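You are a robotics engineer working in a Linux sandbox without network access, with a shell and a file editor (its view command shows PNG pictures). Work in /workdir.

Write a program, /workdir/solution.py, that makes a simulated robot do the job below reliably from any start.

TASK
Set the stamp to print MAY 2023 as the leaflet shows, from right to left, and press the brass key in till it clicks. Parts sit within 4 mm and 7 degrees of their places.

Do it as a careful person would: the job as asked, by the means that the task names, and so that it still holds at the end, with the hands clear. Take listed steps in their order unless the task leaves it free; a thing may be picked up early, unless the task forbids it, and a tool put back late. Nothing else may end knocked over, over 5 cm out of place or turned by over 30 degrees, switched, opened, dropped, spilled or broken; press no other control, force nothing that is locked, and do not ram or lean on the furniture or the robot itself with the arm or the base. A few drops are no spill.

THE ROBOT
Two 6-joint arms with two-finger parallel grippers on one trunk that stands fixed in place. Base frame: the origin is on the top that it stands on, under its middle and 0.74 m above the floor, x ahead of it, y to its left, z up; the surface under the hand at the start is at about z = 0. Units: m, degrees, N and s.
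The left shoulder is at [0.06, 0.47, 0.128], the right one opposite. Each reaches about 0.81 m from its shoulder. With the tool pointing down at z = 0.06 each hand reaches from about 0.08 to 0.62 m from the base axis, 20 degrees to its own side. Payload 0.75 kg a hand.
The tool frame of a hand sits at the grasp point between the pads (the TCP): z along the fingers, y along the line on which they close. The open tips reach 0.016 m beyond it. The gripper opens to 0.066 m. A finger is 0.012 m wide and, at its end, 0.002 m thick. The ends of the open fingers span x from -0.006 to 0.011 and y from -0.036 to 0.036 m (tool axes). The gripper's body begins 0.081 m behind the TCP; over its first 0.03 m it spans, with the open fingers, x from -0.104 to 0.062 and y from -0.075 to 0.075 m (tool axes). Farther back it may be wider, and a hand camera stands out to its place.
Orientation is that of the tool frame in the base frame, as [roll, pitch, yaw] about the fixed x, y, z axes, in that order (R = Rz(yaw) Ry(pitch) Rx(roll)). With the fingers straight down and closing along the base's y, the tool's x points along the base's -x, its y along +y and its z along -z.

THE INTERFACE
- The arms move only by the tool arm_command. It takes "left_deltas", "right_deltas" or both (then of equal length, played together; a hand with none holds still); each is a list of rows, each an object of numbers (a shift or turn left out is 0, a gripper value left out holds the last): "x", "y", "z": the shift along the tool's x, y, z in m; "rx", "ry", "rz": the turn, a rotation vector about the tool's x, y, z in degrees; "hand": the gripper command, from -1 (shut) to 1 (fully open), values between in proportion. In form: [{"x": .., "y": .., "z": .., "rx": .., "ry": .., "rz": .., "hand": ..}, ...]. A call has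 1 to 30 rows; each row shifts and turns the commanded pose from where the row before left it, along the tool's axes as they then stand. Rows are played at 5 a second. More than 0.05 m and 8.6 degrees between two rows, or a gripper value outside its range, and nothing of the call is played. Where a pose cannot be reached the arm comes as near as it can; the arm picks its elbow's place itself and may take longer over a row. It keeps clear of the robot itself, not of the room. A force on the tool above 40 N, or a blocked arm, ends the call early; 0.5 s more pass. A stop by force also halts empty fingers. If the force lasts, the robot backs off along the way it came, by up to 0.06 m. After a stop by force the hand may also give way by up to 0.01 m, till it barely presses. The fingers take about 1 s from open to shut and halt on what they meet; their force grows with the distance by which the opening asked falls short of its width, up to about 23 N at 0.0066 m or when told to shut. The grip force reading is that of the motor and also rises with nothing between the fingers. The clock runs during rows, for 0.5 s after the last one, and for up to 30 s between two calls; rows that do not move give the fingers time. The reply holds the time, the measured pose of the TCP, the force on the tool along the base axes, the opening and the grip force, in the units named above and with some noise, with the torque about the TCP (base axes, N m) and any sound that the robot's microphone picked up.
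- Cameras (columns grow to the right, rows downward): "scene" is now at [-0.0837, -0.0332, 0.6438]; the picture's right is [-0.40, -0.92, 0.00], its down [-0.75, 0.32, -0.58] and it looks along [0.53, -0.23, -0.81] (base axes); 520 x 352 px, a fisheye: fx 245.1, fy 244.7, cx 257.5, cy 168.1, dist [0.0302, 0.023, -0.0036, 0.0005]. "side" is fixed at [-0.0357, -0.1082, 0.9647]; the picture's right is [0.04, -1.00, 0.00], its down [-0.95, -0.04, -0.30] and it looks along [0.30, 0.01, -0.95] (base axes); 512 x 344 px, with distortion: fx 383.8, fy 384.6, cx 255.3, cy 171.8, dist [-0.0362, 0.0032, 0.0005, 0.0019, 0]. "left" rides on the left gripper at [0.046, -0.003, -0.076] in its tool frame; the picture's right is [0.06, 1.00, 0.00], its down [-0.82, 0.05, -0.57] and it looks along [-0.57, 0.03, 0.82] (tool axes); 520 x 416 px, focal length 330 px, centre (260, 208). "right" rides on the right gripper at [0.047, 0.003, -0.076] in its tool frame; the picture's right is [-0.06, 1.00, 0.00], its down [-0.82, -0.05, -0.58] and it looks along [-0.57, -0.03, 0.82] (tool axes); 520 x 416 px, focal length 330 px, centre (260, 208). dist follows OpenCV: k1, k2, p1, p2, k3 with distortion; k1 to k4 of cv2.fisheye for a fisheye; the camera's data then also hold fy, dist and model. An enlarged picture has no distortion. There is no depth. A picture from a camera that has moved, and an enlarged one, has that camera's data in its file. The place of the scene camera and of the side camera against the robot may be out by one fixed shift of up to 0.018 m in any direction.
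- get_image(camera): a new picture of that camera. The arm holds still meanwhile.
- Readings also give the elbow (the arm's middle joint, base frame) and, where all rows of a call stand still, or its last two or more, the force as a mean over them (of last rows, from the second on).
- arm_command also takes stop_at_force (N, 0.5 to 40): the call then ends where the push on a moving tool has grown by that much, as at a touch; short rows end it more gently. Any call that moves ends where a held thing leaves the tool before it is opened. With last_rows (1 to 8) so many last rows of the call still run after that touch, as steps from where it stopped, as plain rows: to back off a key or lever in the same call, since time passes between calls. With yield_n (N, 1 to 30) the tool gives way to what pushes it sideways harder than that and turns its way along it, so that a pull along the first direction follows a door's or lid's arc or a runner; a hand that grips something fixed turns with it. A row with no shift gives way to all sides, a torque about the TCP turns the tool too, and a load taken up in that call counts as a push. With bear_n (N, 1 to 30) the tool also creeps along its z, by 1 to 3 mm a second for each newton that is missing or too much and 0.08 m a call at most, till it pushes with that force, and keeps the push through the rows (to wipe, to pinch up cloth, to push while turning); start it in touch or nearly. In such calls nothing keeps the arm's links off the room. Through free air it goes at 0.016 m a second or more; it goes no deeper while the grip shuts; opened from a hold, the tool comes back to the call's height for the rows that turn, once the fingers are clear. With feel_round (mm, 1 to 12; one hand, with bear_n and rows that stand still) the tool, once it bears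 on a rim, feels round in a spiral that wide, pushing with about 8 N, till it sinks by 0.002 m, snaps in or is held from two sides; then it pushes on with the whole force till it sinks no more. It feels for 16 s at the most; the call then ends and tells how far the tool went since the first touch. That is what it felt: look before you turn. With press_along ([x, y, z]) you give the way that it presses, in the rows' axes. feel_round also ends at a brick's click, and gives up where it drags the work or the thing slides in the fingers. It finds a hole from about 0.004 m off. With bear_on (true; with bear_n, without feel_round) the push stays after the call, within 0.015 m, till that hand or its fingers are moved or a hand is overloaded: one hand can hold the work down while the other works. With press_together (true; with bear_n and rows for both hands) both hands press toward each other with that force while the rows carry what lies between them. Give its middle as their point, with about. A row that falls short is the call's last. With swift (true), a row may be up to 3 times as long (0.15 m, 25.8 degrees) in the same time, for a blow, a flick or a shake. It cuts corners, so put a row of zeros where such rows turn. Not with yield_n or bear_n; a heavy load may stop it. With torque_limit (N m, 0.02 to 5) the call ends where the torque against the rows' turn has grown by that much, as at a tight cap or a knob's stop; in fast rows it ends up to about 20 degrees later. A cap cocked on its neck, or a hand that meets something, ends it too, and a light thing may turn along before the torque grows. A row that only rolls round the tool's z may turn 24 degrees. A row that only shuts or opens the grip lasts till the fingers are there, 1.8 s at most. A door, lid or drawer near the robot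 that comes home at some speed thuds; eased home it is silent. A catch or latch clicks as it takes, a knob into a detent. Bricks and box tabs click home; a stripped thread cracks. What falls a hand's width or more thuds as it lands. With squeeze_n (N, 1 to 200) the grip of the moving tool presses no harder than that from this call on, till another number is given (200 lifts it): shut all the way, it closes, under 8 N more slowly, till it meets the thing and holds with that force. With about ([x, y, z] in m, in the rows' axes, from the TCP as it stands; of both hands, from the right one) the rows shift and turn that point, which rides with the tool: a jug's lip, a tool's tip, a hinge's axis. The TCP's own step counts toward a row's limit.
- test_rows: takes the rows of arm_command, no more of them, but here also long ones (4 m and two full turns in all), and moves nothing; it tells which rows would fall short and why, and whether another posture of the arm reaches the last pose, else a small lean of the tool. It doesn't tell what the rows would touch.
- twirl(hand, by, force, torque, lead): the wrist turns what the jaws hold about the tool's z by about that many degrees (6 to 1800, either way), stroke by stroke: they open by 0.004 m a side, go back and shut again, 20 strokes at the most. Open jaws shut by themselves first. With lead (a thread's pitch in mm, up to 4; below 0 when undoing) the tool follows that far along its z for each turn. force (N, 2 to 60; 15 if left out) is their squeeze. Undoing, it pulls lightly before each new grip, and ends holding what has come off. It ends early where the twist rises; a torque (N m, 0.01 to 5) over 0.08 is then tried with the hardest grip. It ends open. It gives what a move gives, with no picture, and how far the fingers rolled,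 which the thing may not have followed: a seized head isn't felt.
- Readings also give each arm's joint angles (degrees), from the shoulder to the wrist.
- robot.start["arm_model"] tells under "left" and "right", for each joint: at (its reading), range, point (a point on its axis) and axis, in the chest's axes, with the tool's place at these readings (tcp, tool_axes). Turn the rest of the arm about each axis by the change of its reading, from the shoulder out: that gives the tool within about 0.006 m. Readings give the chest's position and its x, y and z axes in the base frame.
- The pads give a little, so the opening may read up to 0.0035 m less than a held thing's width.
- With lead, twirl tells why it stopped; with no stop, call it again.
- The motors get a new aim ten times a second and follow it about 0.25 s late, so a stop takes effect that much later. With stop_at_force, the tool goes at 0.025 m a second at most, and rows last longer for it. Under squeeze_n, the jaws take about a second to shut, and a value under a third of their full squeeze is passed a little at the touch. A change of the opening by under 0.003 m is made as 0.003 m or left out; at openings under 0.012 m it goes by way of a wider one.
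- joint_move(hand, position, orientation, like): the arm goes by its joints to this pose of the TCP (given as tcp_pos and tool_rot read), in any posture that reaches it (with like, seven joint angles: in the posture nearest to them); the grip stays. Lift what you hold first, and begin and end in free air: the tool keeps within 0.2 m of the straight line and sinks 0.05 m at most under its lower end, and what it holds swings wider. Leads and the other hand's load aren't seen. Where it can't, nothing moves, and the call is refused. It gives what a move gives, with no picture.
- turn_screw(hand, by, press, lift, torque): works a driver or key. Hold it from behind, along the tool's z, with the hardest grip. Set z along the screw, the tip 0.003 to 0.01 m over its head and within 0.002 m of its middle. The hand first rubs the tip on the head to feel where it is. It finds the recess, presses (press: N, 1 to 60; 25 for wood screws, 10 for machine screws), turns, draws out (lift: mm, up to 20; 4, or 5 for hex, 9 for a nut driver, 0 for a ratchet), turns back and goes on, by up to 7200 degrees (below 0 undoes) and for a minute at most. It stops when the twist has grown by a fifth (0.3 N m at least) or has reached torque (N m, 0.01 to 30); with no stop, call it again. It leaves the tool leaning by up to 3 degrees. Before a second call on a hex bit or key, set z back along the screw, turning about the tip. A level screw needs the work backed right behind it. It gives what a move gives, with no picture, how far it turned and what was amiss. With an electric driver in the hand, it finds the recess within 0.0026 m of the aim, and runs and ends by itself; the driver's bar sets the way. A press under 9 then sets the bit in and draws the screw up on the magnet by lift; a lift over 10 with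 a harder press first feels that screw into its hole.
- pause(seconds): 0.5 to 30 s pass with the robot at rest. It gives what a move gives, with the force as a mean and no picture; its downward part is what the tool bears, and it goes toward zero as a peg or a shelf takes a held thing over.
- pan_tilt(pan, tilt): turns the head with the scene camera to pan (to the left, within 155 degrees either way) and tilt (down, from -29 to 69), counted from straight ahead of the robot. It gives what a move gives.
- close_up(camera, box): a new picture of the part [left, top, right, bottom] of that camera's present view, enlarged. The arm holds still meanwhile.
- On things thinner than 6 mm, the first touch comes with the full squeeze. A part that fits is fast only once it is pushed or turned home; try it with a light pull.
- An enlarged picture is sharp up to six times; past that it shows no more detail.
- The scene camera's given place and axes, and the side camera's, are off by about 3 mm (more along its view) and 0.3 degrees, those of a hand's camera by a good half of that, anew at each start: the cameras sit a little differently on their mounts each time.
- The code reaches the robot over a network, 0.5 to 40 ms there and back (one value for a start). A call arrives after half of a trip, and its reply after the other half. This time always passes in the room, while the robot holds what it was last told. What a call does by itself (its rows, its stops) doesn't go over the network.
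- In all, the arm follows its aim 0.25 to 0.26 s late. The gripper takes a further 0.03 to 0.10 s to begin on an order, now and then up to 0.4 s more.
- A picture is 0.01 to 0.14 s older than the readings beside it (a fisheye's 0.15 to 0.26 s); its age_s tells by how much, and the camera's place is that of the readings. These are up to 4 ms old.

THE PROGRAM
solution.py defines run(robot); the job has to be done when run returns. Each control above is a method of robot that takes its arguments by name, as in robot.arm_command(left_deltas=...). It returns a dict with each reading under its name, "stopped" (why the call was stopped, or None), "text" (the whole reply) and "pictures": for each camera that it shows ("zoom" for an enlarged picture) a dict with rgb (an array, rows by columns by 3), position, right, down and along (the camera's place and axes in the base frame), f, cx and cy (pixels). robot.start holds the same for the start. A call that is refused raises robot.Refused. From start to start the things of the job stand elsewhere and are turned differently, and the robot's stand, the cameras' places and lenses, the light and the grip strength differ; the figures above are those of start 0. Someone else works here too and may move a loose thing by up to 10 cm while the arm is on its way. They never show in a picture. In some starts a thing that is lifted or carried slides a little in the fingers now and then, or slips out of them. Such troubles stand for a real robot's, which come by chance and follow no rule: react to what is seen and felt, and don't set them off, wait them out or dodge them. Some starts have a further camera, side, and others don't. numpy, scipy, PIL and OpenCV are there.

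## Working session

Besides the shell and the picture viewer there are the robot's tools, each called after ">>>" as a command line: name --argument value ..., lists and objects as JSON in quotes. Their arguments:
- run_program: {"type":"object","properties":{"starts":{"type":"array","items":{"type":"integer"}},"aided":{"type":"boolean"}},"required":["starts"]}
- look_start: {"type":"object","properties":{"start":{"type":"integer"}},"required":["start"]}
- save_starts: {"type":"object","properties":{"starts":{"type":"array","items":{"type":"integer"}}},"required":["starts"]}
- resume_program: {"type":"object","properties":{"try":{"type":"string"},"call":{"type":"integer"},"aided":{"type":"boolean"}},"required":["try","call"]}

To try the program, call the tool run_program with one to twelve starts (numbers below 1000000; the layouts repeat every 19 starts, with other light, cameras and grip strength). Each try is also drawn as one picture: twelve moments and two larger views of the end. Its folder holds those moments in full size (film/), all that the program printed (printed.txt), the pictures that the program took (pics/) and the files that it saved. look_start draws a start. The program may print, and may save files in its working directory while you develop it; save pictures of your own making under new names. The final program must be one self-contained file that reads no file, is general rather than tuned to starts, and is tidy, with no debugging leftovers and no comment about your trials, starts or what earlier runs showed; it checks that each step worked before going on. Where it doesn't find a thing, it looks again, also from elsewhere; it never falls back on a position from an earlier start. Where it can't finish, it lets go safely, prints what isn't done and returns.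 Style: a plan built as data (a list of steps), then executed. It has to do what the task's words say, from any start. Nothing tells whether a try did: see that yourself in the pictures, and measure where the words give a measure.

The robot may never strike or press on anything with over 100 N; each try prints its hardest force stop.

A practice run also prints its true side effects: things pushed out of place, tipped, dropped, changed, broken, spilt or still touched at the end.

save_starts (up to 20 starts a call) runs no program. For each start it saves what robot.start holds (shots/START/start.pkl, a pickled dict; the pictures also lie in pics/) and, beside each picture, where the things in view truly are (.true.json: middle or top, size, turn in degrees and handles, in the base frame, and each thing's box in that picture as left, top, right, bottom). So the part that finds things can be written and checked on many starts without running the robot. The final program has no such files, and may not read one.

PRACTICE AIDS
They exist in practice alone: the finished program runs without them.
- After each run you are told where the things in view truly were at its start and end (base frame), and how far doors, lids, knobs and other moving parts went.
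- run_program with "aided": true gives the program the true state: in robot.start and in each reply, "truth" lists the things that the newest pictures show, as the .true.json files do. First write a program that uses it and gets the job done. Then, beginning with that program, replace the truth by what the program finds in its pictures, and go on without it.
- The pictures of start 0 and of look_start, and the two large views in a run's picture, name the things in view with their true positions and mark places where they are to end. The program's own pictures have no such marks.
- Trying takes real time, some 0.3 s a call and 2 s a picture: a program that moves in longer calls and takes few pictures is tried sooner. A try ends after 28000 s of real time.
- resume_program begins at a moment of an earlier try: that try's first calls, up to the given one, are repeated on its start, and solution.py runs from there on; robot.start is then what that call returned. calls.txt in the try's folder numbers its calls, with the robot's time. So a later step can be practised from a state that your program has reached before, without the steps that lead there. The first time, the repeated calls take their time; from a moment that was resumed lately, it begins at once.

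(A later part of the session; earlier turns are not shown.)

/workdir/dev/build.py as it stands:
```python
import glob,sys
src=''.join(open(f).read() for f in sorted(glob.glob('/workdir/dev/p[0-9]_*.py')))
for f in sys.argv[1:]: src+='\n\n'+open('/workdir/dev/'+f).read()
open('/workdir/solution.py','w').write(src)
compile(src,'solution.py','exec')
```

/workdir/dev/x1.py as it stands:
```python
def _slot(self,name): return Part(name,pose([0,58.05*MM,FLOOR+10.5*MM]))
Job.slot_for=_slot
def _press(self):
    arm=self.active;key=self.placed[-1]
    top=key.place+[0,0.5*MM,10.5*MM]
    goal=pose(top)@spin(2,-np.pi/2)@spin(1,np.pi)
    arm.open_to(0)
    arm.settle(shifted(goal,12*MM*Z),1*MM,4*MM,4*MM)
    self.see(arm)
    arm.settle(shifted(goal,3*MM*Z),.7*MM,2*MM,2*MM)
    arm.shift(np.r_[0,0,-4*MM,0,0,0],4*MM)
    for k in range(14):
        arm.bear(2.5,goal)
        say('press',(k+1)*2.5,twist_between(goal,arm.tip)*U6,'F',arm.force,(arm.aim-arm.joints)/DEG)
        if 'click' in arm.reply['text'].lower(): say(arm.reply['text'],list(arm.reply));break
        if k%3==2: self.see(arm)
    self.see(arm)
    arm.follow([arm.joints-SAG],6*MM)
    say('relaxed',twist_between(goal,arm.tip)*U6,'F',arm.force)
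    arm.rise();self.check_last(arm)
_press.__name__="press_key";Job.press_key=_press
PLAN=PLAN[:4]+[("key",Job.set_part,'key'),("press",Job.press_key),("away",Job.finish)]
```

```bash
cd /workdir/dev; python3 build.py x1.py dbg.py; cat sh.py; ls ../runs | tail -8; grep -n "key" ../runs/023_start15/dbg.txt | tail -20; tail -25 ../runs/023_start15/dbg.txt | cut -c1-200
```

```text
# usage: sh.py run n1 n2 ... : montage of the hand pictures with the held fit drawn
from lib import *
import glob
def runlog(run):
    run=glob.glob(f'/workdir/runs/{run}*')[0]
    LOG=pickle.load(open(run+'/log.pkl','rb'))
    F=sorted([f for f in glob.glob(run+'/pics/*.png') if ('left' in f[-10:] or 'right' in f[-10:]) and not os.path.basename(f).startswith('000')],key=lambda f:int(os.path.basename(f).split('_')[0]))
    for e,f in zip(LOG,F): e['file']=f
    return {e['n']:e for e in LOG}
def view_of(e):
    v=View(load(e['file']),e['T']); hide_fingers(v,e['tip'],e['opening'])
    if e['tint'] is not None: v.log-=e['tint']
    return v
def grid_out(ims,c,out='/tmp/m.png'):
    while len(ims)%c: ims.append(ims[0]*0)
    cv2.imwrite(out,np.vstack([np.hstack(ims[i:i+c]) for i in range(0,len(ims),c)]))
if __name__=='__main__':
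    L=runlog(sys.argv[1]);ims=[]
    for a in sys.argv[2:]:
        e=L[min(L,key=lambda n:abs(n-int(a)))]; v=view_of(e); im=pic(v,1)
        if e.get('fit') is not None and not os.environ.get('RAW'): draw_box(im,v,e['tip']@e['fit'],SIZES[e['held'][0]],r=8)
        if not os.environ.get('FULL'): im=cv2.resize(im[60:340,110:410],None,fx=1.4,fy=1.4,interpolation=cv2.INTER_CUBIC)
        ims.append(text(im,str(e['n'])))
    grid_out(ims,int(os.environ.get('C',3)))
020_start12
020_start2
021_start2
022_start2
023_start0
023_start12
023_start15
023_start8
8:[72s #62] survey 4(30,236|0.79) U(-30,235|1.33) N(30,-181|1.16) M(-101,153|1.38) Y(-67,48|1.37) 3(-59,93|1.04) J(89,-180|0.92) 2(-24,-109|0.84) 0(87,-242|0.98) Y~(-51,290|0.59) 2(130,-92|0.94) spacer(89,209|0.44) key~(134,-41|0.62)
80:[567s #436] inspect right key -> key 0.72 up [ 0. -1.  0.] [135.2 -41.2  21. ] moved [ 0.7 -0.3 -0. ] {} ERR [ 1.2 -0.2 -0. ] tilt 90
82:[583s #451]   held key 0.14>0.18 slid [-0.  -0.  -0.6  0.5] at [134.2 -42.8  92.1] lean -1 ERR [0.2 0.2 0.1] tilt 91
83:[595s #457]   held key 0.18>0.40 slid [-0.   0.1  0.   0.6] at [90.4  0.4 46.2] lean 0 ERR [ 0.4 -0.6  0.2] tilt 90
84:[611s #468] inspect left key -> key 0.7 up [-0. -1. -0.] [90.   0.4 21. ] moved [-0.   0.4 -0. ] {} ERR [-0.  -0.6 -0. ] tilt 90
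86:[625s #481]   held key 0.32>0.14 slid [-0.2  0.  -0.2 -0.2] at [88.   3.6 80.3] lean -48 ERR [-1.  -0.4  0.3] tilt 88
87:[634s #486]   held key 0.14>0.17 slid [ 0.1  0.  -0.1  1. ] at [ 49.7 138.9  48.5] lean 40 ERR [ 0.7  1.9 -0.5] tilt 0
88:[647s #495] inspect left key -> key 0.46 up [ 0.  0. -1.] [ 49.3 137.2  24.5] moved [-0.7 -2.8 -0. ] {} ERR [ 0.3  0.2 -0.5] tilt 0
90:[660s #508]   held key 0.26>0.32 slid [-0.6  0.   1.2 -1.7] at [ 47.5 138.1  83.7] lean -3 ERR [ 0.5 -0.9 -1.3] tilt 3
91:[668s #513]   held key 0.32>0.35 slid [ 0.   0.3 -0.   0.9] at [-0.7 63.4 81.8] lean -3 ERR [-0.7 -0.6 -1.2] tilt 1
92:[671s #516]   held key 0.35>0.43 slid [0.  0.4 0.2 0.5] at [-1.3 60.7 60.5] lean -4 ERR [-0.3 -0.3 -1.5] tilt 1
93:[676s #522]   held key 0.43>0.31 slid [-0.   0.6 -0.3 -0.4] at [ 0.7 58.6 44.2] lean -5 ERR [-0.3 -0.4 -1.8] tilt 0
94:[683s #526]   held key 0.31>0.33 slid [ 0.   0.1 -0.  -0.2] at [ 0.8 57.7 44.2] lean -4 ERR [-0.2 -0.3 -1.8] tilt 1
95:[686s #530] CHECK key 0.11 [ 0.1 -0.2  0.  -0.   0.   0. ] ERR [ 0.1 -1.1 -1.5] tilt 0
105:[706s #550] PRINT Stopped: the left arm was stopped: stopped in row 3 (left hand): the force on the tool passed its limit at 40 N (the readings are from after the stop); the commanded pose is now the measured one. Not done: press the key in, take the hands away.
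[583s #451]   held key 0.14>0.18 slid [-0.  -0.  -0.6  0.5] at [134.2 -42.8  92.1] lean -1 ERR [0.2 0.2 0.1] tilt 91
[595s #457]   held key 0.18>0.40 slid [-0.   0.1  0.   0.6] at [90.4  0.4 46.2] lean 0 ERR [ 0.4 -0.6  0.2] tilt 90
[611s #468] inspect left key -> key 0.7 up [-0. -1. -0.] [90.   0.4 21. ] moved [-0.   0.4 -0. ] {} ERR [-0.  -0.6 -0. ] tilt 90
[623s #478]   shut left 0.0188 33.1
[625s #481]   held key 0.32>0.14 slid [-0.2  0.  -0.2 -0.2] at [88.   3.6 80.3] lean -48 ERR [-1.  -0.4  0.3] tilt 88
[634s #486]   held key 0.14>0.17 slid [ 0.1  0.  -0.1  1. ] at [ 49.7 138.9  48.5] lean 40 ERR [ 0.7  1.9 -0.5] tilt 0
[647s #495] inspect left key -> key 0.46 up [ 0.  0. -1.] [ 49.3 137.2  24.5] moved [-0.7 -2.8 -0. ] {} ERR [ 0.3  0.2 -0.5] tilt 0
[658s #505]   shut left 0.0188 33.1
[660s #508]   held key 0.26>0.32 slid [-0.6  0.   1.2 -1.7] at [ 47.5 138.1  83.7] lean -3 ERR [ 0.5 -0.9 -1.3] tilt 3
[668s #513]   held key 0.32>0.35 slid [ 0.   0.3 -0.   0.9] at [-0.7 63.4 81.8] lean -3 ERR [-0.7 -0.6 -1.2] tilt 1
[671s #516]   held key 0.35>0.43 slid [0.  0.4 0.2 0.5] at [-1.3 60.7 60.5] lean -4 ERR [-0.3 -0.3 -1.5] tilt 1
[676s #522]   held key 0.43>0.31 slid [-0.   0.6 -0.3 -0.4] at [ 0.7 58.6 44.2] lean -5 ERR [-0.3 -0.4 -1.8] tilt 0
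[683s #526]   held key 0.31>0.33 slid [ 0.   0.1 -0.  -0.2] at [ 0.8 57.7 44.2] lean -4 ERR [-0.2 -0.3 -1.8] tilt 1
[686s #530] CHECK key 0.11 [ 0.1 -0.2  0.  -0.   0.   0. ] ERR [ 0.1 -1.1 -1.5] tilt 0
[688s #533]   shut left 0.0 25.8
[697s #543]   settle True 7 [-0.5  0.7 -3.   0.5  0.4 -0.1]
[700s #545]   bear [ 0.5 -0.6  6.7 -0.3 -0.1 -0.1] F [-4.9 10.6 21.8]
[701s #546]   bear [ 0.6 -0.6  6.5 -0.2 -0.1 -0.1] F [-0.5  1.4 28.5]
[702s #547]   bear [ 0.6  1.7  6.5  0.2  0.2 -0. ] F [-1.8  4.9 27.7]
[704s #548] STOPPED stopped in row 3 (left hand): the force on the tool passed its limit at 40 N (the readings are from after the stop); the commanded pose is now the measured one
[704s #548] TEXT stops so far: 1, the hardest at 40 N ['stopped', 'text', 't', 'head pan, tilt', 'stops so far', 'stopped in row 3 (left hand)', 'truth', 'pictures']
[705s #549] TEXT stops so far: 1, the hardest at 40 N ['stopped', 'text', 't', 'head pan, tilt', 'stops so far', 'truth', 'pictures']
[706s #550] TEXT stops so far: 1, the hardest at 40 N ['stopped', 'text', 't', 'head pan, tilt', 'stops so far', 'truth', 'pictures']
[706s #550] PRINT Stopped: the left arm was stopped: stopped in row 3 (left hand): the force on the tool passed its limit at 40 N (the readings are from after the stop); the commanded pose is now the 
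[706s #550] PRINT sim 706 calls 550 real 1133 cpu 125
```

>>> run_program --starts '[15,2,7,9]' --aided true

```text
start 15: the program ran to its end; ended at 316 s after 252 calls; force stops 1, the hardest at 41 N; side effects: none; picture: runs/024_start15/film.png
truly, at the start (base frame, m): letter m block middle [0.2, 0.128, 0.013], turned -25.0 degrees; letter a block middle [0.249, 0.265, 0.009], turned -73.0 degrees; letter y block middle [0.234, 0.023, 0.027], turned 56.0 degrees; blank spacer middle [0.389, 0.184, 0.025], turned -135.0 degrees; figure two block middle [0.43, -0.117, 0.027], turned 19.0 degrees; figure zero block middle [0.387, -0.267, 0.027], turned 160.0 degrees; figure two block middle [0.277, -0.134, 0.027], turned 165.0 degrees; figure three block middle [0.241, 0.068, 0.027], turned -142.0 degrees; locking key middle [0.434, -0.066, 0.021], turned -4.0 degrees; letter n block middle [0.33, -0.205, 0.027], turned -91.0 degrees; figure four block middle [0.33, 0.21, 0.027], turned -92.0 degrees; letter j block middle [0.39, -0.205, 0.027], turned -89.0 degrees; letter u block middle [0.27, 0.21, 0.027], turned -87.0 degrees; type holder middle [0.3, -0.025, 0.03], turned -90.0 degrees; typesetting slate middle [0.33, -0.025, 0.011], turned -90.0 degrees; stamp leaflet middle [0.589, 0.0, 0.133], turned -86.0 degrees
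truly, at the end (base frame, m): letter m block middle [0.2, 0.128, 0.013], turned -25.0 degrees; letter a block middle [0.249, 0.265, 0.009], turned -73.0 degrees; letter y block middle [0.234, 0.023, 0.027], turned 56.0 degrees; figure two block middle [0.43, -0.117, 0.027], turned 19.0 degrees; figure zero block middle [0.387, -0.267, 0.027], turned 160.0 degrees; figure two block middle [0.277, -0.134, 0.027], turned 165.0 degrees; figure three block middle [0.241, 0.068, 0.027], turned -142.0 degrees; locking key middle [0.3, 0.035, 0.045], turned -90.0 degrees; type holder middle [0.3, -0.024, 0.03], turned -90.0 degrees; typesetting slate middle [0.33, -0.025, 0.011], turned -90.0 degrees; letter u block middle [0.27, 0.21, 0.027], turned -87.0 degrees; figure four block middle [0.33, 0.21, 0.027], turned -92.0 degrees; letter n block middle [0.33, -0.205, 0.027], turned -91.0 degrees; letter j block middle [0.39, -0.205, 0.027], turned -89.0 degrees; stamp leaflet middle [0.589, 0.0, 0.133], turned -86.0 degrees; red ink pad lid middle [0.175, 0.647, 0.008], turned -73.0 degrees
Stopped: the right arm was stopped: stopped in row 3 (right hand): the force on the tool passed its limit at 41 N (the readings are from after the stop); the commanded pose is now the measured one. Not done: press, away.
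sim 316 calls 252 real 590 cpu 54

start 2: the program ran to its end; ended at 226 s after 181 calls; force stops 1, the hardest at 42 N; side effects: none; picture: runs/024_start2/film.png
truly, at the start (base frame, m): letter m block middle [0.365, -0.089, 0.027], turned -43.0 degrees; letter a block middle [0.19, 0.231, 0.009], turned -80.0 degrees; letter y block middle [0.398, -0.051, 0.027], turned -171.0 degrees; blank spacer middle [0.266, 0.262, 0.005], turned 177.0 degrees; figure two block middle [0.189, -0.126, 0.013], turned 41.0 degrees; figure zero block middle [0.433, 0.027, 0.027], turned 161.0 degrees; figure two block middle [0.254, -0.117, 0.027], turned -75.0 degrees; figure three block middle [0.222, -0.188, 0.027], turned 67.0 degrees; locking key middle [0.308, -0.126, 0.021], turned -61.0 degrees; letter j block middle [0.39, -0.205, 0.027], turned -89.0 degrees; letter n block middle [0.33, -0.205, 0.027], turned -91.0 degrees; type holder middle [0.3, -0.025, 0.03], turned -90.0 degrees; typesetting slate middle [0.33, -0.025, 0.011], turned -90.0 degrees; letter u block middle [0.27, 0.21, 0.027], turned -88.0 degrees; figure four block middle [0.33, 0.21, 0.027], turned -92.0 degrees; stamp leaflet middle [0.598, 0.011, 0.133], turned -91.0 degrees
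truly, at the end (base frame, m): letter m block middle [0.365, -0.089, 0.027], turned -43.0 degrees; letter a block middle [0.19, 0.231, 0.009], turned -80.0 degrees; letter y block middle [0.398, -0.051, 0.027], turned -171.0 degrees; blank spacer middle [0.266, 0.262, 0.005], turned 177.0 degrees; figure two block middle [0.189, -0.126, 0.013], turned 41.0 degrees; figure zero block middle [0.433, 0.027, 0.027], turned 161.0 degrees; figure two block middle [0.268, -0.206, 0.027], turned -77.0 degrees; figure three block middle [0.222, -0.188, 0.027], turned 67.0 degrees; locking key middle [0.3, 0.031, 0.045], turned 90.0 degrees; type holder middle [0.3, -0.025, 0.03], turned -90.0 degrees; typesetting slate middle [0.33, -0.025, 0.011], turned -90.0 degrees; figure four block middle [0.33, 0.21, 0.027], turned -92.0 degrees; letter u block middle [0.27, 0.21, 0.027], turned -88.0 degrees; letter n block middle [0.33, -0.205, 0.027], turned -91.0 degrees; letter j block middle [0.39, -0.205, 0.027], turned -89.0 degrees; stamp leaflet middle [0.598, 0.011, 0.133], turned -91.0 degrees
Stopped: the right arm was stopped: stopped in row 2 (right hand): the force on the tool passed its limit at 42 N (the readings are from after the stop); the commanded pose is now the measured one. Not done: press, away.
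sim 226 calls 181 real 414 cpu 40

start 7: the program ran to its end; ended at 224 s after 186 calls; force stops 1, the hardest at 41 N; side effects: none; picture: runs/024_start7/film.png
truly, at the start (base frame, m): letter m block middle [0.411, 0.152, 0.027], turned 123.0 degrees; letter a block middle [0.385, -0.103, 0.027], turned -82.0 degrees; letter y block middle [0.338, -0.16, 0.027], turned -10.0 degrees; blank spacer middle [0.297, 0.11, 0.025], turned -134.0 degrees; figure two block middle [0.18, -0.069, 0.007], turned -95.0 degrees; figure zero block middle [0.466, -0.115, 0.01], turned -61.0 degrees; figure two block middle [0.365, 0.159, 0.027], turned 159.0 degrees; figure three block middle [0.437, 0.107, 0.027], turned -28.0 degrees; locking key middle [0.185, -0.155, 0.007], turned 89.0 degrees; letter n block middle [0.33, -0.205, 0.027], turned -91.0 degrees; letter j block middle [0.39, -0.205, 0.027], turned -89.0 degrees; figure four block middle [0.33, 0.21, 0.027], turned -92.0 degrees; letter u block middle [0.27, 0.21, 0.027], turned -88.0 degrees; type holder middle [0.3, -0.025, 0.03], turned -90.0 degrees; typesetting slate middle [0.33, -0.025, 0.011], turned -90.0 degrees; stamp leaflet middle [0.597, 0.012, 0.133], turned -93.0 degrees
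truly, at the end (base frame, m): letter m block middle [0.411, 0.152, 0.027], turned 123.0 degrees; letter a block middle [0.385, -0.103, 0.027], turned -82.0 degrees; letter y block middle [0.338, -0.16, 0.027], turned -10.0 degrees; blank spacer middle [0.297, 0.11, 0.025], turned -134.0 degrees; figure two block middle [0.18, -0.069, 0.007], turned -95.0 degrees; figure zero block middle [0.466, -0.115, 0.01], turned -61.0 degrees; figure two block middle [0.365, 0.159, 0.027], turned 159.0 degrees; figure three block middle [0.437, 0.107, 0.027], turned -29.0 degrees; locking key middle [0.3, 0.033, 0.045], turned 90.0 degrees; type holder middle [0.3, -0.025, 0.03], turned -90.0 degrees; typesetting slate middle [0.33, -0.025, 0.011], turned -90.0 degrees; letter u block middle [0.27, 0.21, 0.027], turned -88.0 degrees; figure four block middle [0.33, 0.21, 0.027], turned -92.0 degrees; letter n block middle [0.33, -0.205, 0.027], turned -91.0 degrees; letter j block middle [0.39, -0.205, 0.027], turned -89.0 degrees; stamp leaflet middle [0.597, 0.012, 0.133], turned -93.0 degrees
Stopped: the left arm was stopped: stopped in row 3 (left hand): the force on the tool passed its limit at 41 N (the readings are from after the stop); the commanded pose is now the measured one. Not done: press, away.
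sim 224 calls 186 real 409 cpu 36

start 9: the program ran to its end; ended at 235 s after 197 calls; force stops 1, the hardest at 40 N; side effects: none; picture: runs/024_start9/film.png
truly, at the start (base frame, m): letter m block middle [0.146, 0.235, 0.011], turned -22.0 degrees; letter a block middle [0.381, 0.159, 0.027], turned -179.0 degrees; letter y block middle [0.144, -0.111, 0.013], turned -123.0 degrees; blank spacer middle [0.363, -0.036, 0.025], turned 127.0 degrees; figure two block middle [0.273, -0.245, 0.027], turned -167.0 degrees; figure zero block middle [0.348, -0.122, 0.027], turned 144.0 degrees; figure two block middle [0.383, 0.042, 0.027], turned 114.0 degrees; figure three block middle [0.204, 0.01, 0.027], turned -76.0 degrees; locking key middle [0.183, -0.089, 0.021], turned 157.0 degrees; figure four block middle [0.28, 0.21, 0.027], turned -92.0 degrees; type holder middle [0.25, -0.025, 0.03], turned -90.0 degrees; typesetting slate middle [0.28, -0.025, 0.011], turned -90.0 degrees; letter u block middle [0.22, 0.21, 0.027], turned -88.0 degrees; stamp leaflet middle [0.538, -0.048, 0.133], turned -98.0 degrees; letter n block middle [0.28, -0.205, 0.027], turned -91.0 degrees; letter j block middle [0.34, -0.205, 0.027], turned -89.0 degrees
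truly, at the end (base frame, m): letter m block middle [0.146, 0.235, 0.011], turned -22.0 degrees; letter a block middle [0.381, 0.159, 0.027], turned -179.0 degrees; letter y block middle [0.144, -0.111, 0.013], turned -123.0 degrees; blank spacer middle [0.363, -0.036, 0.025], turned 127.0 degrees; figure two block middle [0.273, -0.245, 0.027], turned -167.0 degrees; figure zero block middle [0.348, -0.122, 0.027], turned 144.0 degrees; figure two block middle [0.383, 0.042, 0.027], turned 114.0 degrees; figure three block middle [0.204, 0.01, 0.027], turned -76.0 degrees; locking key middle [0.249, 0.032, 0.045], turned -90.0 degrees; type holder middle [0.25, -0.025, 0.03], turned -90.0 degrees; typesetting slate middle [0.28, -0.025, 0.011], turned -90.0 degrees; figure four block middle [0.28, 0.21, 0.027], turned -92.0 degrees; letter u block middle [0.22, 0.21, 0.027], turned -88.0 degrees; letter n block middle [0.28, -0.205, 0.027], turned -91.0 degrees; letter j block middle [0.34, -0.205, 0.027], turned -89.0 degrees; stamp leaflet middle [0.538, -0.048, 0.133], turned -98.0 degrees
Stopped: the left arm was stopped: stopped in row 3 (left hand): the force on the tool passed its limit at 40 N (the readings are from after the stop); the commanded pose is now the measured one. Not done: press, away.
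sim 235 calls 197 real 420 cpu 36
```

```bash
cd /workdir/runs; for s in 15 2 7 9; do echo == $s; grep -v TEXT 024_start$s/dbg.txt | grep -v "  bear" | tail -22 | cut -c1-190; done; cat 024_start15/calls.txt | tail -5; ls 024_start15
```

```text
== 15
[268s #203]   held key 0.43>0.38 slid [-0.  -0.1 -0.5 -1. ] at [-0.5 65.  84.3] lean -3 ERR [ 0.5  0.  -0.7] tilt 4
[273s #207]   held key 0.38>0.43 slid [-0.   0.1  0.  -0.3] at [-0.5 60.8 59.8] lean -2 ERR [ 0.5 -0.2 -2.2] tilt 3
[276s #210]   held key 0.43>0.19 slid [0.  0.1 0.2 0.3] at [-0.  59.  44.1] lean -1 ERR [-0.  -1.  -1.9] tilt 2
[282s #214]   held key 0.19>0.16 slid [-0.  -0.   0.1  0.2] at [-0.4 57.2 45.7] lean -1 ERR [ 0.6 -0.8 -2.3] tilt 1
[285s #218] CHECK key 0.47 [ 0.1  0.7  0.  -0.1  0.   0. ] ERR [ 0.1 -0.3 -1.5] tilt 0
[286s #219]   shut right 0.0 25.9
[297s #232]   settle False 10 [ 0.3 -0.9 -3.4 -0.5  0.2 -0. ]
[299s #234] press 2.5 [-1.1 -1.2  3.6 -0.  -0.   0. ] F [-3.1 -7.2  0.5] [-0.1  0.4 -1.5 -0.1  0.7 -0.3]
[300s #235] press 5.0 [-1.3 -1.5 -0.  -0.7  0.2  0.1] F [-0.6  0.   4.6] [-0.2  0.5 -1.4 -0.   0.4 -0.3]
[302s #236] press 7.5 [-1.  -1.1 -0.2 -0.5  0.3  0.1] F [-0.3  1.5 12.1] [-0.2  0.7 -0.9 -0.1 -0.3 -0.2]
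[303s #238] press 10.0 [-0.8 -0.7 -0.6 -0.2  0.2  0.1] F [-3.6 -4.5 14.2] [-0.2  1.1 -0.7 -0.2 -0.6 -0.1]
[304s #239] press 12.5 [-0.4  0.4 -1.5 -0.1  0.1  0.1] F [-3.4 -5.3 15.1] [-0.3  1.2 -0.2 -0.2 -0.8 -0. ]
[305s #240] press 15.0 [-0.3  0.4 -1.5 -0.   0.   0.1] F [ 0.   3.5 24.6] [-0.3  1.5  0.2 -0.2 -0.9  0. ]
[306s #242] press 17.5 [-0.2  0.4 -1.6  0.2 -0.1  0.1] F [-2.4 -0.4 23.5] [-0.3  2.2 -0.1 -0.3 -0.4  0.2]
[308s #243] press 20.0 [-0.2  0.4 -1.5  0.1 -0.   0.1] F [ -9.8 -17.2  17.8] [-0.3  2.7  0.1 -0.4 -0.3  0.3]
[309s #244] press 22.5 [-0.2  0.4 -1.5  0.1 -0.   0.1] F [-6.6 -9.7 23.2] [-0.3  3.1  0.2 -0.4 -0.2  0.5]
[310s #246] press 25.0 [-0.3  0.1 -1.6 -0.  -0.1 -0.1] F [ 1.9  7.4 33.5] [-0.4  3.7  0.1 -0.4 -0.   0.3]
[311s #247] press 27.5 [-0.3  0.1 -1.6 -0.  -0.1 -0.2] F [-3.1 -3.  31.8] [-0.4  4.1  0.3 -0.3  0.   0.1]
[312s #248] press 30.0 [-0.3  0.1 -1.6 -0.  -0.1 -0.2] F [-3.3 -2.8 34.4] [-0.5  4.5  0.4 -0.2  0.1 -0.2]
[314s #250] STOPPED stopped in row 3 (right hand): the force on the tool passed its limit at 41 N (the readings are from after the stop); the commanded pose is now the measured one
[316s #252] PRINT Stopped: the right arm was stopped: stopped in row 3 (right hand): the force on the tool passed its limit at 41 N (the readings are from after the stop); the commanded pose
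[316s #252] PRINT sim 316 calls 252 real 590 cpu 54
== 2
[183s #135]   settle False 6 [ 0.9  0.1  0.5  0.4 -0.3  0.1]
[187s #139]   held key 0.48>0.44 slid [-0.   0.   0.   0.2] at [ 0.2 58.6 53.5] lean 1 ERR [ 0.2  0.6 -0.5] tilt 179
[188s #141]   held key 0.44>0.48 slid [-0.  -0.1 -0.  -0.2] at [ 1.4 61.3 63.3] lean 1 ERR [ 0.4  0.3 -0.7] tilt 179
[194s #148]   held key 0.48>0.19 slid [ 0.  -0.  -0.2 -0.3] at [ 0.1 60.  44.5] lean 1 ERR [0.1 1.  0.5] tilt 180
[200s #152]   held key 0.19>0.27 slid [ 0.  -0.3 -0.3 -0.8] at [-0.7 56.9 44.7] lean 2 ERR [ 0.3  0.9 -0.3] tilt 180
[203s #156] CHECK key 0.27 [-0.2  0.2 -0.  -0.  -0.   0.3] ERR [ 0.8  2.3 -0.5] tilt 180
[204s #157]   shut right 0.0 21.6
[210s #163] press 2.5 [-0.2 -0.1 -1.2 -0.  -0.1 -0.2] F [-4.2 -9.   3.8] [ 0.1  0.3 -0.5  0.   0.4  0. ]
[212s #164] press 5.0 [-0.2 -0.1 -1.3 -0.1  0.   0.1] F [ 0.1  0.9 10.1] [ 0.1  0.7 -0.2  0.1  0.3  0.1]
[213s #165] press 7.5 [-0.2 -0.1 -1.3 -0.1  0.   0.1] F [-0.7 -1.7 13.5] [0.  1.  0.2 0.1 0.1 0.2]
[214s #167] press 10.0 [-0.4 -0.1 -1.6 -0.   0.3  0.1] F [ -6.2 -10.6  13.8] [ 0.1  1.3  0.4 -0.1  0.   0.4]
[215s #168] press 12.5 [-0.3 -0.1 -1.7 -0.   0.3  0.1] F [ 2.3  5.4 22.1] [ 0.1  1.7  0.8 -0.4 -0.2  0.6]
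[216s #169] press 15.0 [-0.3 -0.1 -1.8 -0.   0.2 -0.1] F [ 4.2  8.7 27.1] [ 0.1  2.   1.  -0.5 -0.3  0.6]
[217s #171] press 17.5 [-0.4 -0.2 -1.5 -0.  -0.  -0.1] F [ 6.2 12.7 31.9] [ 0.1  2.4  1.3 -0.5 -0.3  0.5]
[218s #172] press 20.0 [-0.3 -0.1 -1.5  0.1 -0.1 -0. ] F [-2.3 -1.5 28. ] [ 0.   3.   1.1 -0.4  0.1  0.4]
[220s #173] press 22.5 [-0.3 -0.3 -1.5 -0.  -0.2 -0.1] F [-3.5 -6.2 28.7] [-0.1  3.6  0.9 -0.2  0.3  0.2]
[221s #175] press 25.0 [-0.2 -0.2 -1.7  0.1 -0.1  0.1] F [-4.  -4.2 30.9] [-0.2  4.2  0.8 -0.2  0.7  0.2]
[222s #176] press 27.5 [-0.1 -0.3 -1.7 -0.   0.1  0. ] F [ -7.8 -10.7  30.2] [-0.2  4.7  0.9 -0.2  0.7  0.3]
[223s #177] press 30.0 [-0.2 -0.5 -1.8 -0.1  0.2  0. ] F [-2.7 -3.3 37.6] [-0.1  5.   1.2 -0.3  0.5  0.3]
[224s #179] STOPPED stopped in row 2 (right hand): the force on the tool passed its limit at 42 N (the readings are from after the stop); the commanded pose is now the measured one
[226s #181] PRINT Stopped: the right arm was stopped: stopped in row 2 (right hand): the force on the tool passed its limit at 42 N (the readings are from after the stop); the commanded pose
[226s #181] PRINT sim 226 calls 181 real 414 cpu 40
== 7
[179s #136]   held key 0.20>0.37 slid [ 0.1  0.   1.1 -0.9] at [ 0.9 66.8 84.1] lean -5 ERR [-0.1  0.8  0.1] tilt 179
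[182s #140]   held key 0.37>0.49 slid [0.  0.2 0.  0. ] at [ 0.  61.6 60.4] lean -4 ERR [0.  0.6 0.4] tilt 179
[187s #146]   settle True 6 [ 0.3  0.2  1.4  0.1 -0.3  0.3]
[189s #149]   held key 0.49>0.17 slid [-0.   0.  -0.1 -0.4] at [-0.1 58.9 44.9] lean -4 ERR [-0.1  0.9 -0.1] tilt 179
[195s #153]   held key 0.17>0.31 slid [0.1 0.3 0.4 0.6] at [ 0.8 55.8 44.5] lean -4 ERR [-0.2  0.8 -0.5] tilt 179
[198s #157] CHECK key 0.14 [ 0.  -0.3 -0.   0.1 -0.  -0.1] ERR [-1.   2.8 -0.5] tilt 180
[199s #158]   shut left 0.0 25.9
[208s #168] press 2.5 [ 0.7 -1.8 -1.1 -0.1 -0.1 -0.1] F [ 3.5 -8.  12.3] [ 0.2 -0.5  0.4 -0.2 -0.5 -0.2]
[210s #169] press 5.0 [ 0.6 -1.8 -1.1 -0.7 -0.1  0.1] F [ 3.8 -6.8 12.8] [ 0.1 -0.   0.3  0.   0.3 -0.2]
[211s #170] press 7.5 [ 0.6 -1.3 -1.3 -0.6 -0.1 -0. ] F [ 3.9 -8.2 12.9] [ 0.1  0.5  0.3  0.2  1.  -0.3]
[212s #172] press 10.0 [-0.  -0.3 -0.8 -0.2  0.  -0. ] F [ 4.2 -8.  14.2] [ 0.   0.8  0.6  0.3  1.1 -0.4]
[213s #173] press 12.5 [-0.2  0.1 -0.7 -0.  -0.2 -0.1] F [  5.  -10.   15.4] [ 0.1  1.3  0.6  0.1  1.2 -0.3]
[214s #174] press 15.0 [-0.3  0.2 -0.8 -0.  -0.1  0.2] F [  7.1 -14.4  19.7] [ 0.2  1.7  0.6 -0.   1.4 -0.1]
[215s #176] press 17.5 [-0.3  0.7 -0.7  0.1  0.   0.1] F [  5.7 -13.   22.2] [ 0.2  2.1  0.8 -0.2  1.3  0. ]
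[216s #177] press 20.0 [-0.3  1.  -0.7  0.1  0.2  0.1] F [-0.7 -0.4 18.6] [ 0.2  2.5  0.9 -0.   1.1 -0. ]
[218s #178] press 22.5 [-0.4  0.9 -0.9  0.1  0.2  0.1] F [ 4.1 -8.9 24.5] [ 0.1  2.9  1.   0.1  1.  -0.1]
[219s #180] press 25.0 [-0.5  0.9 -1.   0.1  0.1  0.1] F [ 4.1 -9.  31. ] [0.1 3.3 1.1 0.1 0.9 0. ]
[220s #181] press 27.5 [-0.5  0.8 -1.1  0.1  0.2 -0. ] F [ 0.2 -1.  30.1] [ 0.1  3.7  1.2  0.2  0.7 -0.1]
[221s #182] press 30.0 [-0.6  1.  -1.3  0.2  0.1 -0. ] F [-2.1  0.4 33.8] [ 0.1  4.   1.3  0.3  0.5 -0.2]
[222s #184] STOPPED stopped in row 3 (left hand): the force on the tool passed its limit at 41 N (the readings are from after the stop); the commanded pose is now the measured one
[224s #186] PRINT Stopped: the left arm was stopped: stopped in row 3 (left hand): the force on the tool passed its limit at 41 N (the readings are from after the stop); the commanded pose i
[224s #186] PRINT sim 224 calls 186 real 409 cpu 36
== 9
[185s #141]   held key 0.23>0.41 slid [ 0.  -0.2  0.3  0.2] at [ 0.2 67.5 82.8] lean -4 ERR [-0.8  0.5  0.8] tilt 178
[189s #145]   held key 0.41>0.46 slid [-0.  -0.1 -0.  -0.1] at [-0.4 61.7 59.1] lean -4 ERR [-0.4  0.7  0.1] tilt 179
[195s #152]   held key 0.46>0.21 slid [ 0.  -0.1  0.1  0.1] at [-0.1 57.5 44.8] lean -4 ERR [-1.1  0.5 -0.2] tilt 179
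[201s #156]   held key 0.21>0.18 slid [ 0.  -0.1 -0.  -0.1] at [-0.1 57.6 44.8] lean -4 ERR [-1.1  0.6 -0.2] tilt 180
[203s #160] CHECK key 0.37 [ 0.1 -0.6 -0.   0.   0.   0.4] ERR [-0.9  0.4 -0.5] tilt 180
[204s #161]   shut left 0.0 22.1
[217s #177]   settle True 10 [ 0.2 -0.3  1.9 -0.2 -0.4 -0. ]
[220s #179] press 2.5 [ 0.8 -0.1 -0.7 -0.1 -0.1  0. ] F [ 1.3 -4.4  0.6] [-0.2 -0.9 -0.3  0.1  0.3 -0.4]
[221s #180] press 5.0 [ 0.7  0.2 -1.3  0.1 -0.1  0. ] F [  4.1 -10.2   7.9] [-0.2 -0.7 -0.1 -0.1  0.2 -0.3]
[222s #181] press 7.5 [ 0.6  0.2 -1.3 -0.  -0.2  0. ] F [ 4.  -5.   7.9] [-0.2 -0.2 -0.  -0.3  0.4 -0.2]
[223s #183] press 10.0 [ 0.6  0.1 -1.2 -0.1 -0.2  0.1] F [ 2.1 -2.4 10. ] [-0.3  0.3 -0.  -0.6  0.7 -0.1]
[224s #184] press 12.5 [ 0.3  0.5 -1.3 -0.1 -0.   0.1] F [ 3.1 -2.2 11.6] [-0.3  0.7 -0.  -0.6  0.8 -0. ]
[225s #185] press 15.0 [-0.1  0.8 -1.2  0.   0.2  0.2] F [ 2.6 -0.7 13.1] [-0.4  1.1  0.  -0.4  0.8  0.1]
[226s #187] press 17.5 [ 0.1  1.1 -1.1  0.1  0.1  0.1] F [ 1.5  2.6 14. ] [-0.5  1.5  0.1 -0.5  0.7  0.1]
[228s #188] press 20.0 [-0.   1.1 -1.2  0.1  0.1  0.1] F [ 3.  -4.1 23.1] [-0.6  1.9  0.2 -0.5  0.6  0.2]
[229s #189] press 22.5 [-0.1  1.1 -1.2  0.1  0.1  0.1] F [ 0.6  3.  23.6] [-0.6  2.4  0.3 -0.5  0.4  0.3]
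[230s #191] press 25.0 [-0.2  1.1 -1.3  0.2  0.1  0. ] F [ 3.1 -0.3 31.4] [-0.7  2.8  0.4 -0.5  0.3  0.3]
[231s #192] press 27.5 [-0.2  1.1 -1.3  0.2  0.1 -0.3] F [ 1.3  7.2 30.9] [-0.7  3.2  0.4 -0.5  0.1  0. ]
[232s #193] press 30.0 [-0.2  1.  -1.3  0.2  0.1 -0.4] F [ 0.   9.2 32.9] [-0.7  3.5  0.6 -0.6 -0.  -0.3]
[233s #195] STOPPED stopped in row 3 (left hand): the force on the tool passed its limit at 40 N (the readings are from after the stop); the commanded pose is now the measured one
[235s #197] PRINT Stopped: the left arm was stopped: stopped in row 3 (left hand): the force on the tool passed its limit at 40 N (the readings are from after the stop); the commanded pose i
[235s #197] PRINT sim 235 calls 197 real 420 cpu 36
248 312.4 s arm_command
249 312.4 s get_image
250 314.0 s arm_command
251 315.3 s arm_command
252 316.1 s joint_move
calls.txt
dbg.txt
film
film.png
log.pkl
moves.pkl
pics
printed.txt
solution.py
```

```bash
cd /workdir/runs; for s in 15 2 7 9; do echo == $s; grep TEXT 024_start$s/dbg.txt | cut -c1-300; done; cat 024_start15/printed.txt; sed -n 1,60p 024_start15/dbg.txt | grep -i "key" | cut -c1-200
```

```text
== 15
[304s #239] TEXT heard: snap ['stopped', 'text', 't', 'head pan, tilt', 'heard', 'truth', 'pictures']
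[314s #250] TEXT stops so far: 1, the hardest at 41 N ['stopped', 'text', 't', 'head pan, tilt', 'stops so far', 'stopped in row 3 (right hand)', 'truth', 'pictures']
[315s #251] TEXT stops so far: 1, the hardest at 41 N ['stopped', 'text', 't', 'head pan, tilt', 'stops so far', 'truth', 'pictures']
[316s #252] TEXT stops so far: 1, the hardest at 41 N ['stopped', 'text', 't', 'head pan, tilt', 'stops so far', 'truth', 'pictures']
== 2
[224s #179] TEXT stops so far: 1, the hardest at 42 N ['stopped', 'text', 't', 'head pan, tilt', 'stops so far', 'stopped in row 2 (right hand)', 'truth', 'pictures']
[225s #180] TEXT stops so far: 1, the hardest at 42 N ['stopped', 'text', 't', 'head pan, tilt', 'stops so far', 'truth', 'pictures']
[226s #181] TEXT stops so far: 1, the hardest at 42 N ['stopped', 'text', 't', 'head pan, tilt', 'stops so far', 'truth', 'pictures']
== 7
[222s #184] TEXT stops so far: 1, the hardest at 41 N ['stopped', 'text', 't', 'head pan, tilt', 'stops so far', 'stopped in row 3 (left hand)', 'truth', 'pictures']
[224s #185] TEXT stops so far: 1, the hardest at 41 N ['stopped', 'text', 't', 'head pan, tilt', 'stops so far', 'truth', 'pictures']
[224s #186] TEXT stops so far: 1, the hardest at 41 N ['stopped', 'text', 't', 'head pan, tilt', 'stops so far', 'truth', 'pictures']
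== 9
[233s #195] TEXT stops so far: 1, the hardest at 40 N ['stopped', 'text', 't', 'head pan, tilt', 'stops so far', 'stopped in row 3 (left hand)', 'truth', 'pictures']
[235s #196] TEXT stops so far: 1, the hardest at 40 N ['stopped', 'text', 't', 'head pan, tilt', 'stops so far', 'truth', 'pictures']
[235s #197] TEXT stops so far: 1, the hardest at 40 N ['stopped', 'text', 't', 'head pan, tilt', 'stops so far', 'truth', 'pictures']
Stopped: the right arm was stopped: stopped in row 3 (right hand): the force on the tool passed its limit at 41 N (the readings are from after the stop); the commanded pose is now the measured one. Not done: press, away.
sim 316 calls 252 real 590 cpu 54
[73s #62] survey 4(29,235|0.87) U(-30,235|1.33) N(30,-181|1.13) M(-101,153|1.32) Y(-66,48|1.37) J(90,-180|0.95) 3(-59,93|1.02) 2(-23,-109|0.85) 0(86,-242|0.95) Y~(-51,290|0.56) 2(130,-92|0.90) spacer(
[101s #66] inspect right key -> key 0.79 up [ 0. -1. -0.] [134.2 -42.7  21. ] moved [-0.1 -1.8 -0. ] {} ERR [ 0.2 -1.7 -0. ] tilt 90
[114s #78]   held key 0.20>0.32 slid [-0.8 -0.   1.6  2.1] at [131.6 -43.2  88.7] lean -1 ERR [-0.4 -0.2 -1.3] tilt 91
[129s #84]   held key 0.32>0.43 slid [-0.   0.  -0.2  0.1] at [90.5  0.3 45.2] lean -1 ERR [ 0.5 -0.7 -1.8] tilt 92
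[143s #93] inspect left key -> key 0.71 up [ 0. -1. -0.] [89.1  1.5 21. ] moved [-0.9  1.5 -0. ] {} ERR [ 0.1  0.5 -0. ] tilt 90
[160s #109]   held key 0.28>0.19 slid [-0.3  0.1 -0.3  0. ] at [86.7  0.5 82.9] lean -48 ERR [ 0.7 -0.5 -0.1] tilt 88
[171s #114]   held key 0.19>0.39 slid [ 0.5 -0.  -0.5  0.6] at [90.7  0.9 47.2] lean 40 ERR [ 0.7 -0.1  0.2] tilt 1
[185s #124] inspect right key -> key 0.48 up [ 0. -0.  1.] [90.1  0.6 24.5] moved [ 0.1  0.6 -0. ] {} ERR [ 0.1 -0.4 -0.5] tilt 0
[202s #141]   held key -0.41>-0.40 slid [-0.  -0.3 -0.1 -0.1] at [ 90.2  -1.7 100.5] lean 1 ERR [-0.8 -2.7  0.5] tilt 1
[209s #145]   held key -0.40>-0.32 slid [ 0.  -0.2  0.2  0.1] at [-0.2 64.6 81.3] lean 1 ERR [-0.2  2.6  0.3] tilt 0
[215s #151]   held key -0.32>-0.35 slid [-0.   0.1 -0.4 -0.5] at [-1.2 58.9 61.7] lean 0 ERR [-0.2  1.9 -0.3] tilt 1
[220s #157]   held key -0.35>-0.19 slid [-0.  -0.2 -0.6 -1.4] at [-0.2 58.9 48.3] lean 1 ERR [-1.2  2.9  1.3] tilt 1
[225s #163]   held key -0.19>0.42 slid [-3.2 -0.1  3.   4.2] at [-0.8 55.6 55.8] lean 2 ERR [-0.8 -0.4 -2.2] tilt 1
[237s #173]   held key 0.42>0.33 slid [-0.   0.5 -0.1  0.2] at [ 0.6 60.  51.9] lean -1 ERR [-0.4 -1.  -2.1] tilt 2
[245s #178]   held key 0.33>0.44 slid [-0.   0.2 -0.2 -0.5] at [ 0.6 60.7 60.6] lean -2 ERR [-0.4 -1.3 -1.4] tilt 3
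[252s #186]   held key 0.44>0.47 slid [ 0.  -0.   0.4  0.9] at [ 0.6 59.1 51.8] lean -1 ERR [-0.4 -0.9 -2.2] tilt 2
[254s #189]   held key 0.47>0.45 slid [-0.  -0.  -0.3 -0.8] at [ 1.1 59.6 62.1] lean -3 ERR [ 0.1 -0.4 -1.9] tilt 3
[262s #196]   held key 0.45>0.43 slid [0.  0.1 0.4 1. ] at [-0.4 59.7 51.4] lean -1 ERR [ 0.6  0.7 -2.6] tilt 2
[268s #203]   held key 0.43>0.38 slid [-0.  -0.1 -0.5 -1. ] at [-0.5 65.  84.3] lean -3 ERR [ 0.5  0.  -0.7] tilt 4
[273s #207]   held key 0.38>0.43 slid [-0.   0.1  0.  -0.3] at [-0.5 60.8 59.8] lean -2 ERR [ 0.5 -0.2 -2.2] tilt 3
[276s #210]   held key 0.43>0.19 slid [0.  0.1 0.2 0.3] at [-0.  59.  44.1] lean -1 ERR [-0.  -1.  -1.9] tilt 2
[282s #214]   held key 0.19>0.16 slid [-0.  -0.   0.1  0.2] at [-0.4 57.2 45.7] lean -1 ERR [ 0.6 -0.8 -2.3] tilt 1
[285s #218] CHECK key 0.47 [ 0.1  0.7  0.  -0.1  0.   0. ] ERR [ 0.1 -0.3 -1.5] tilt 0
```

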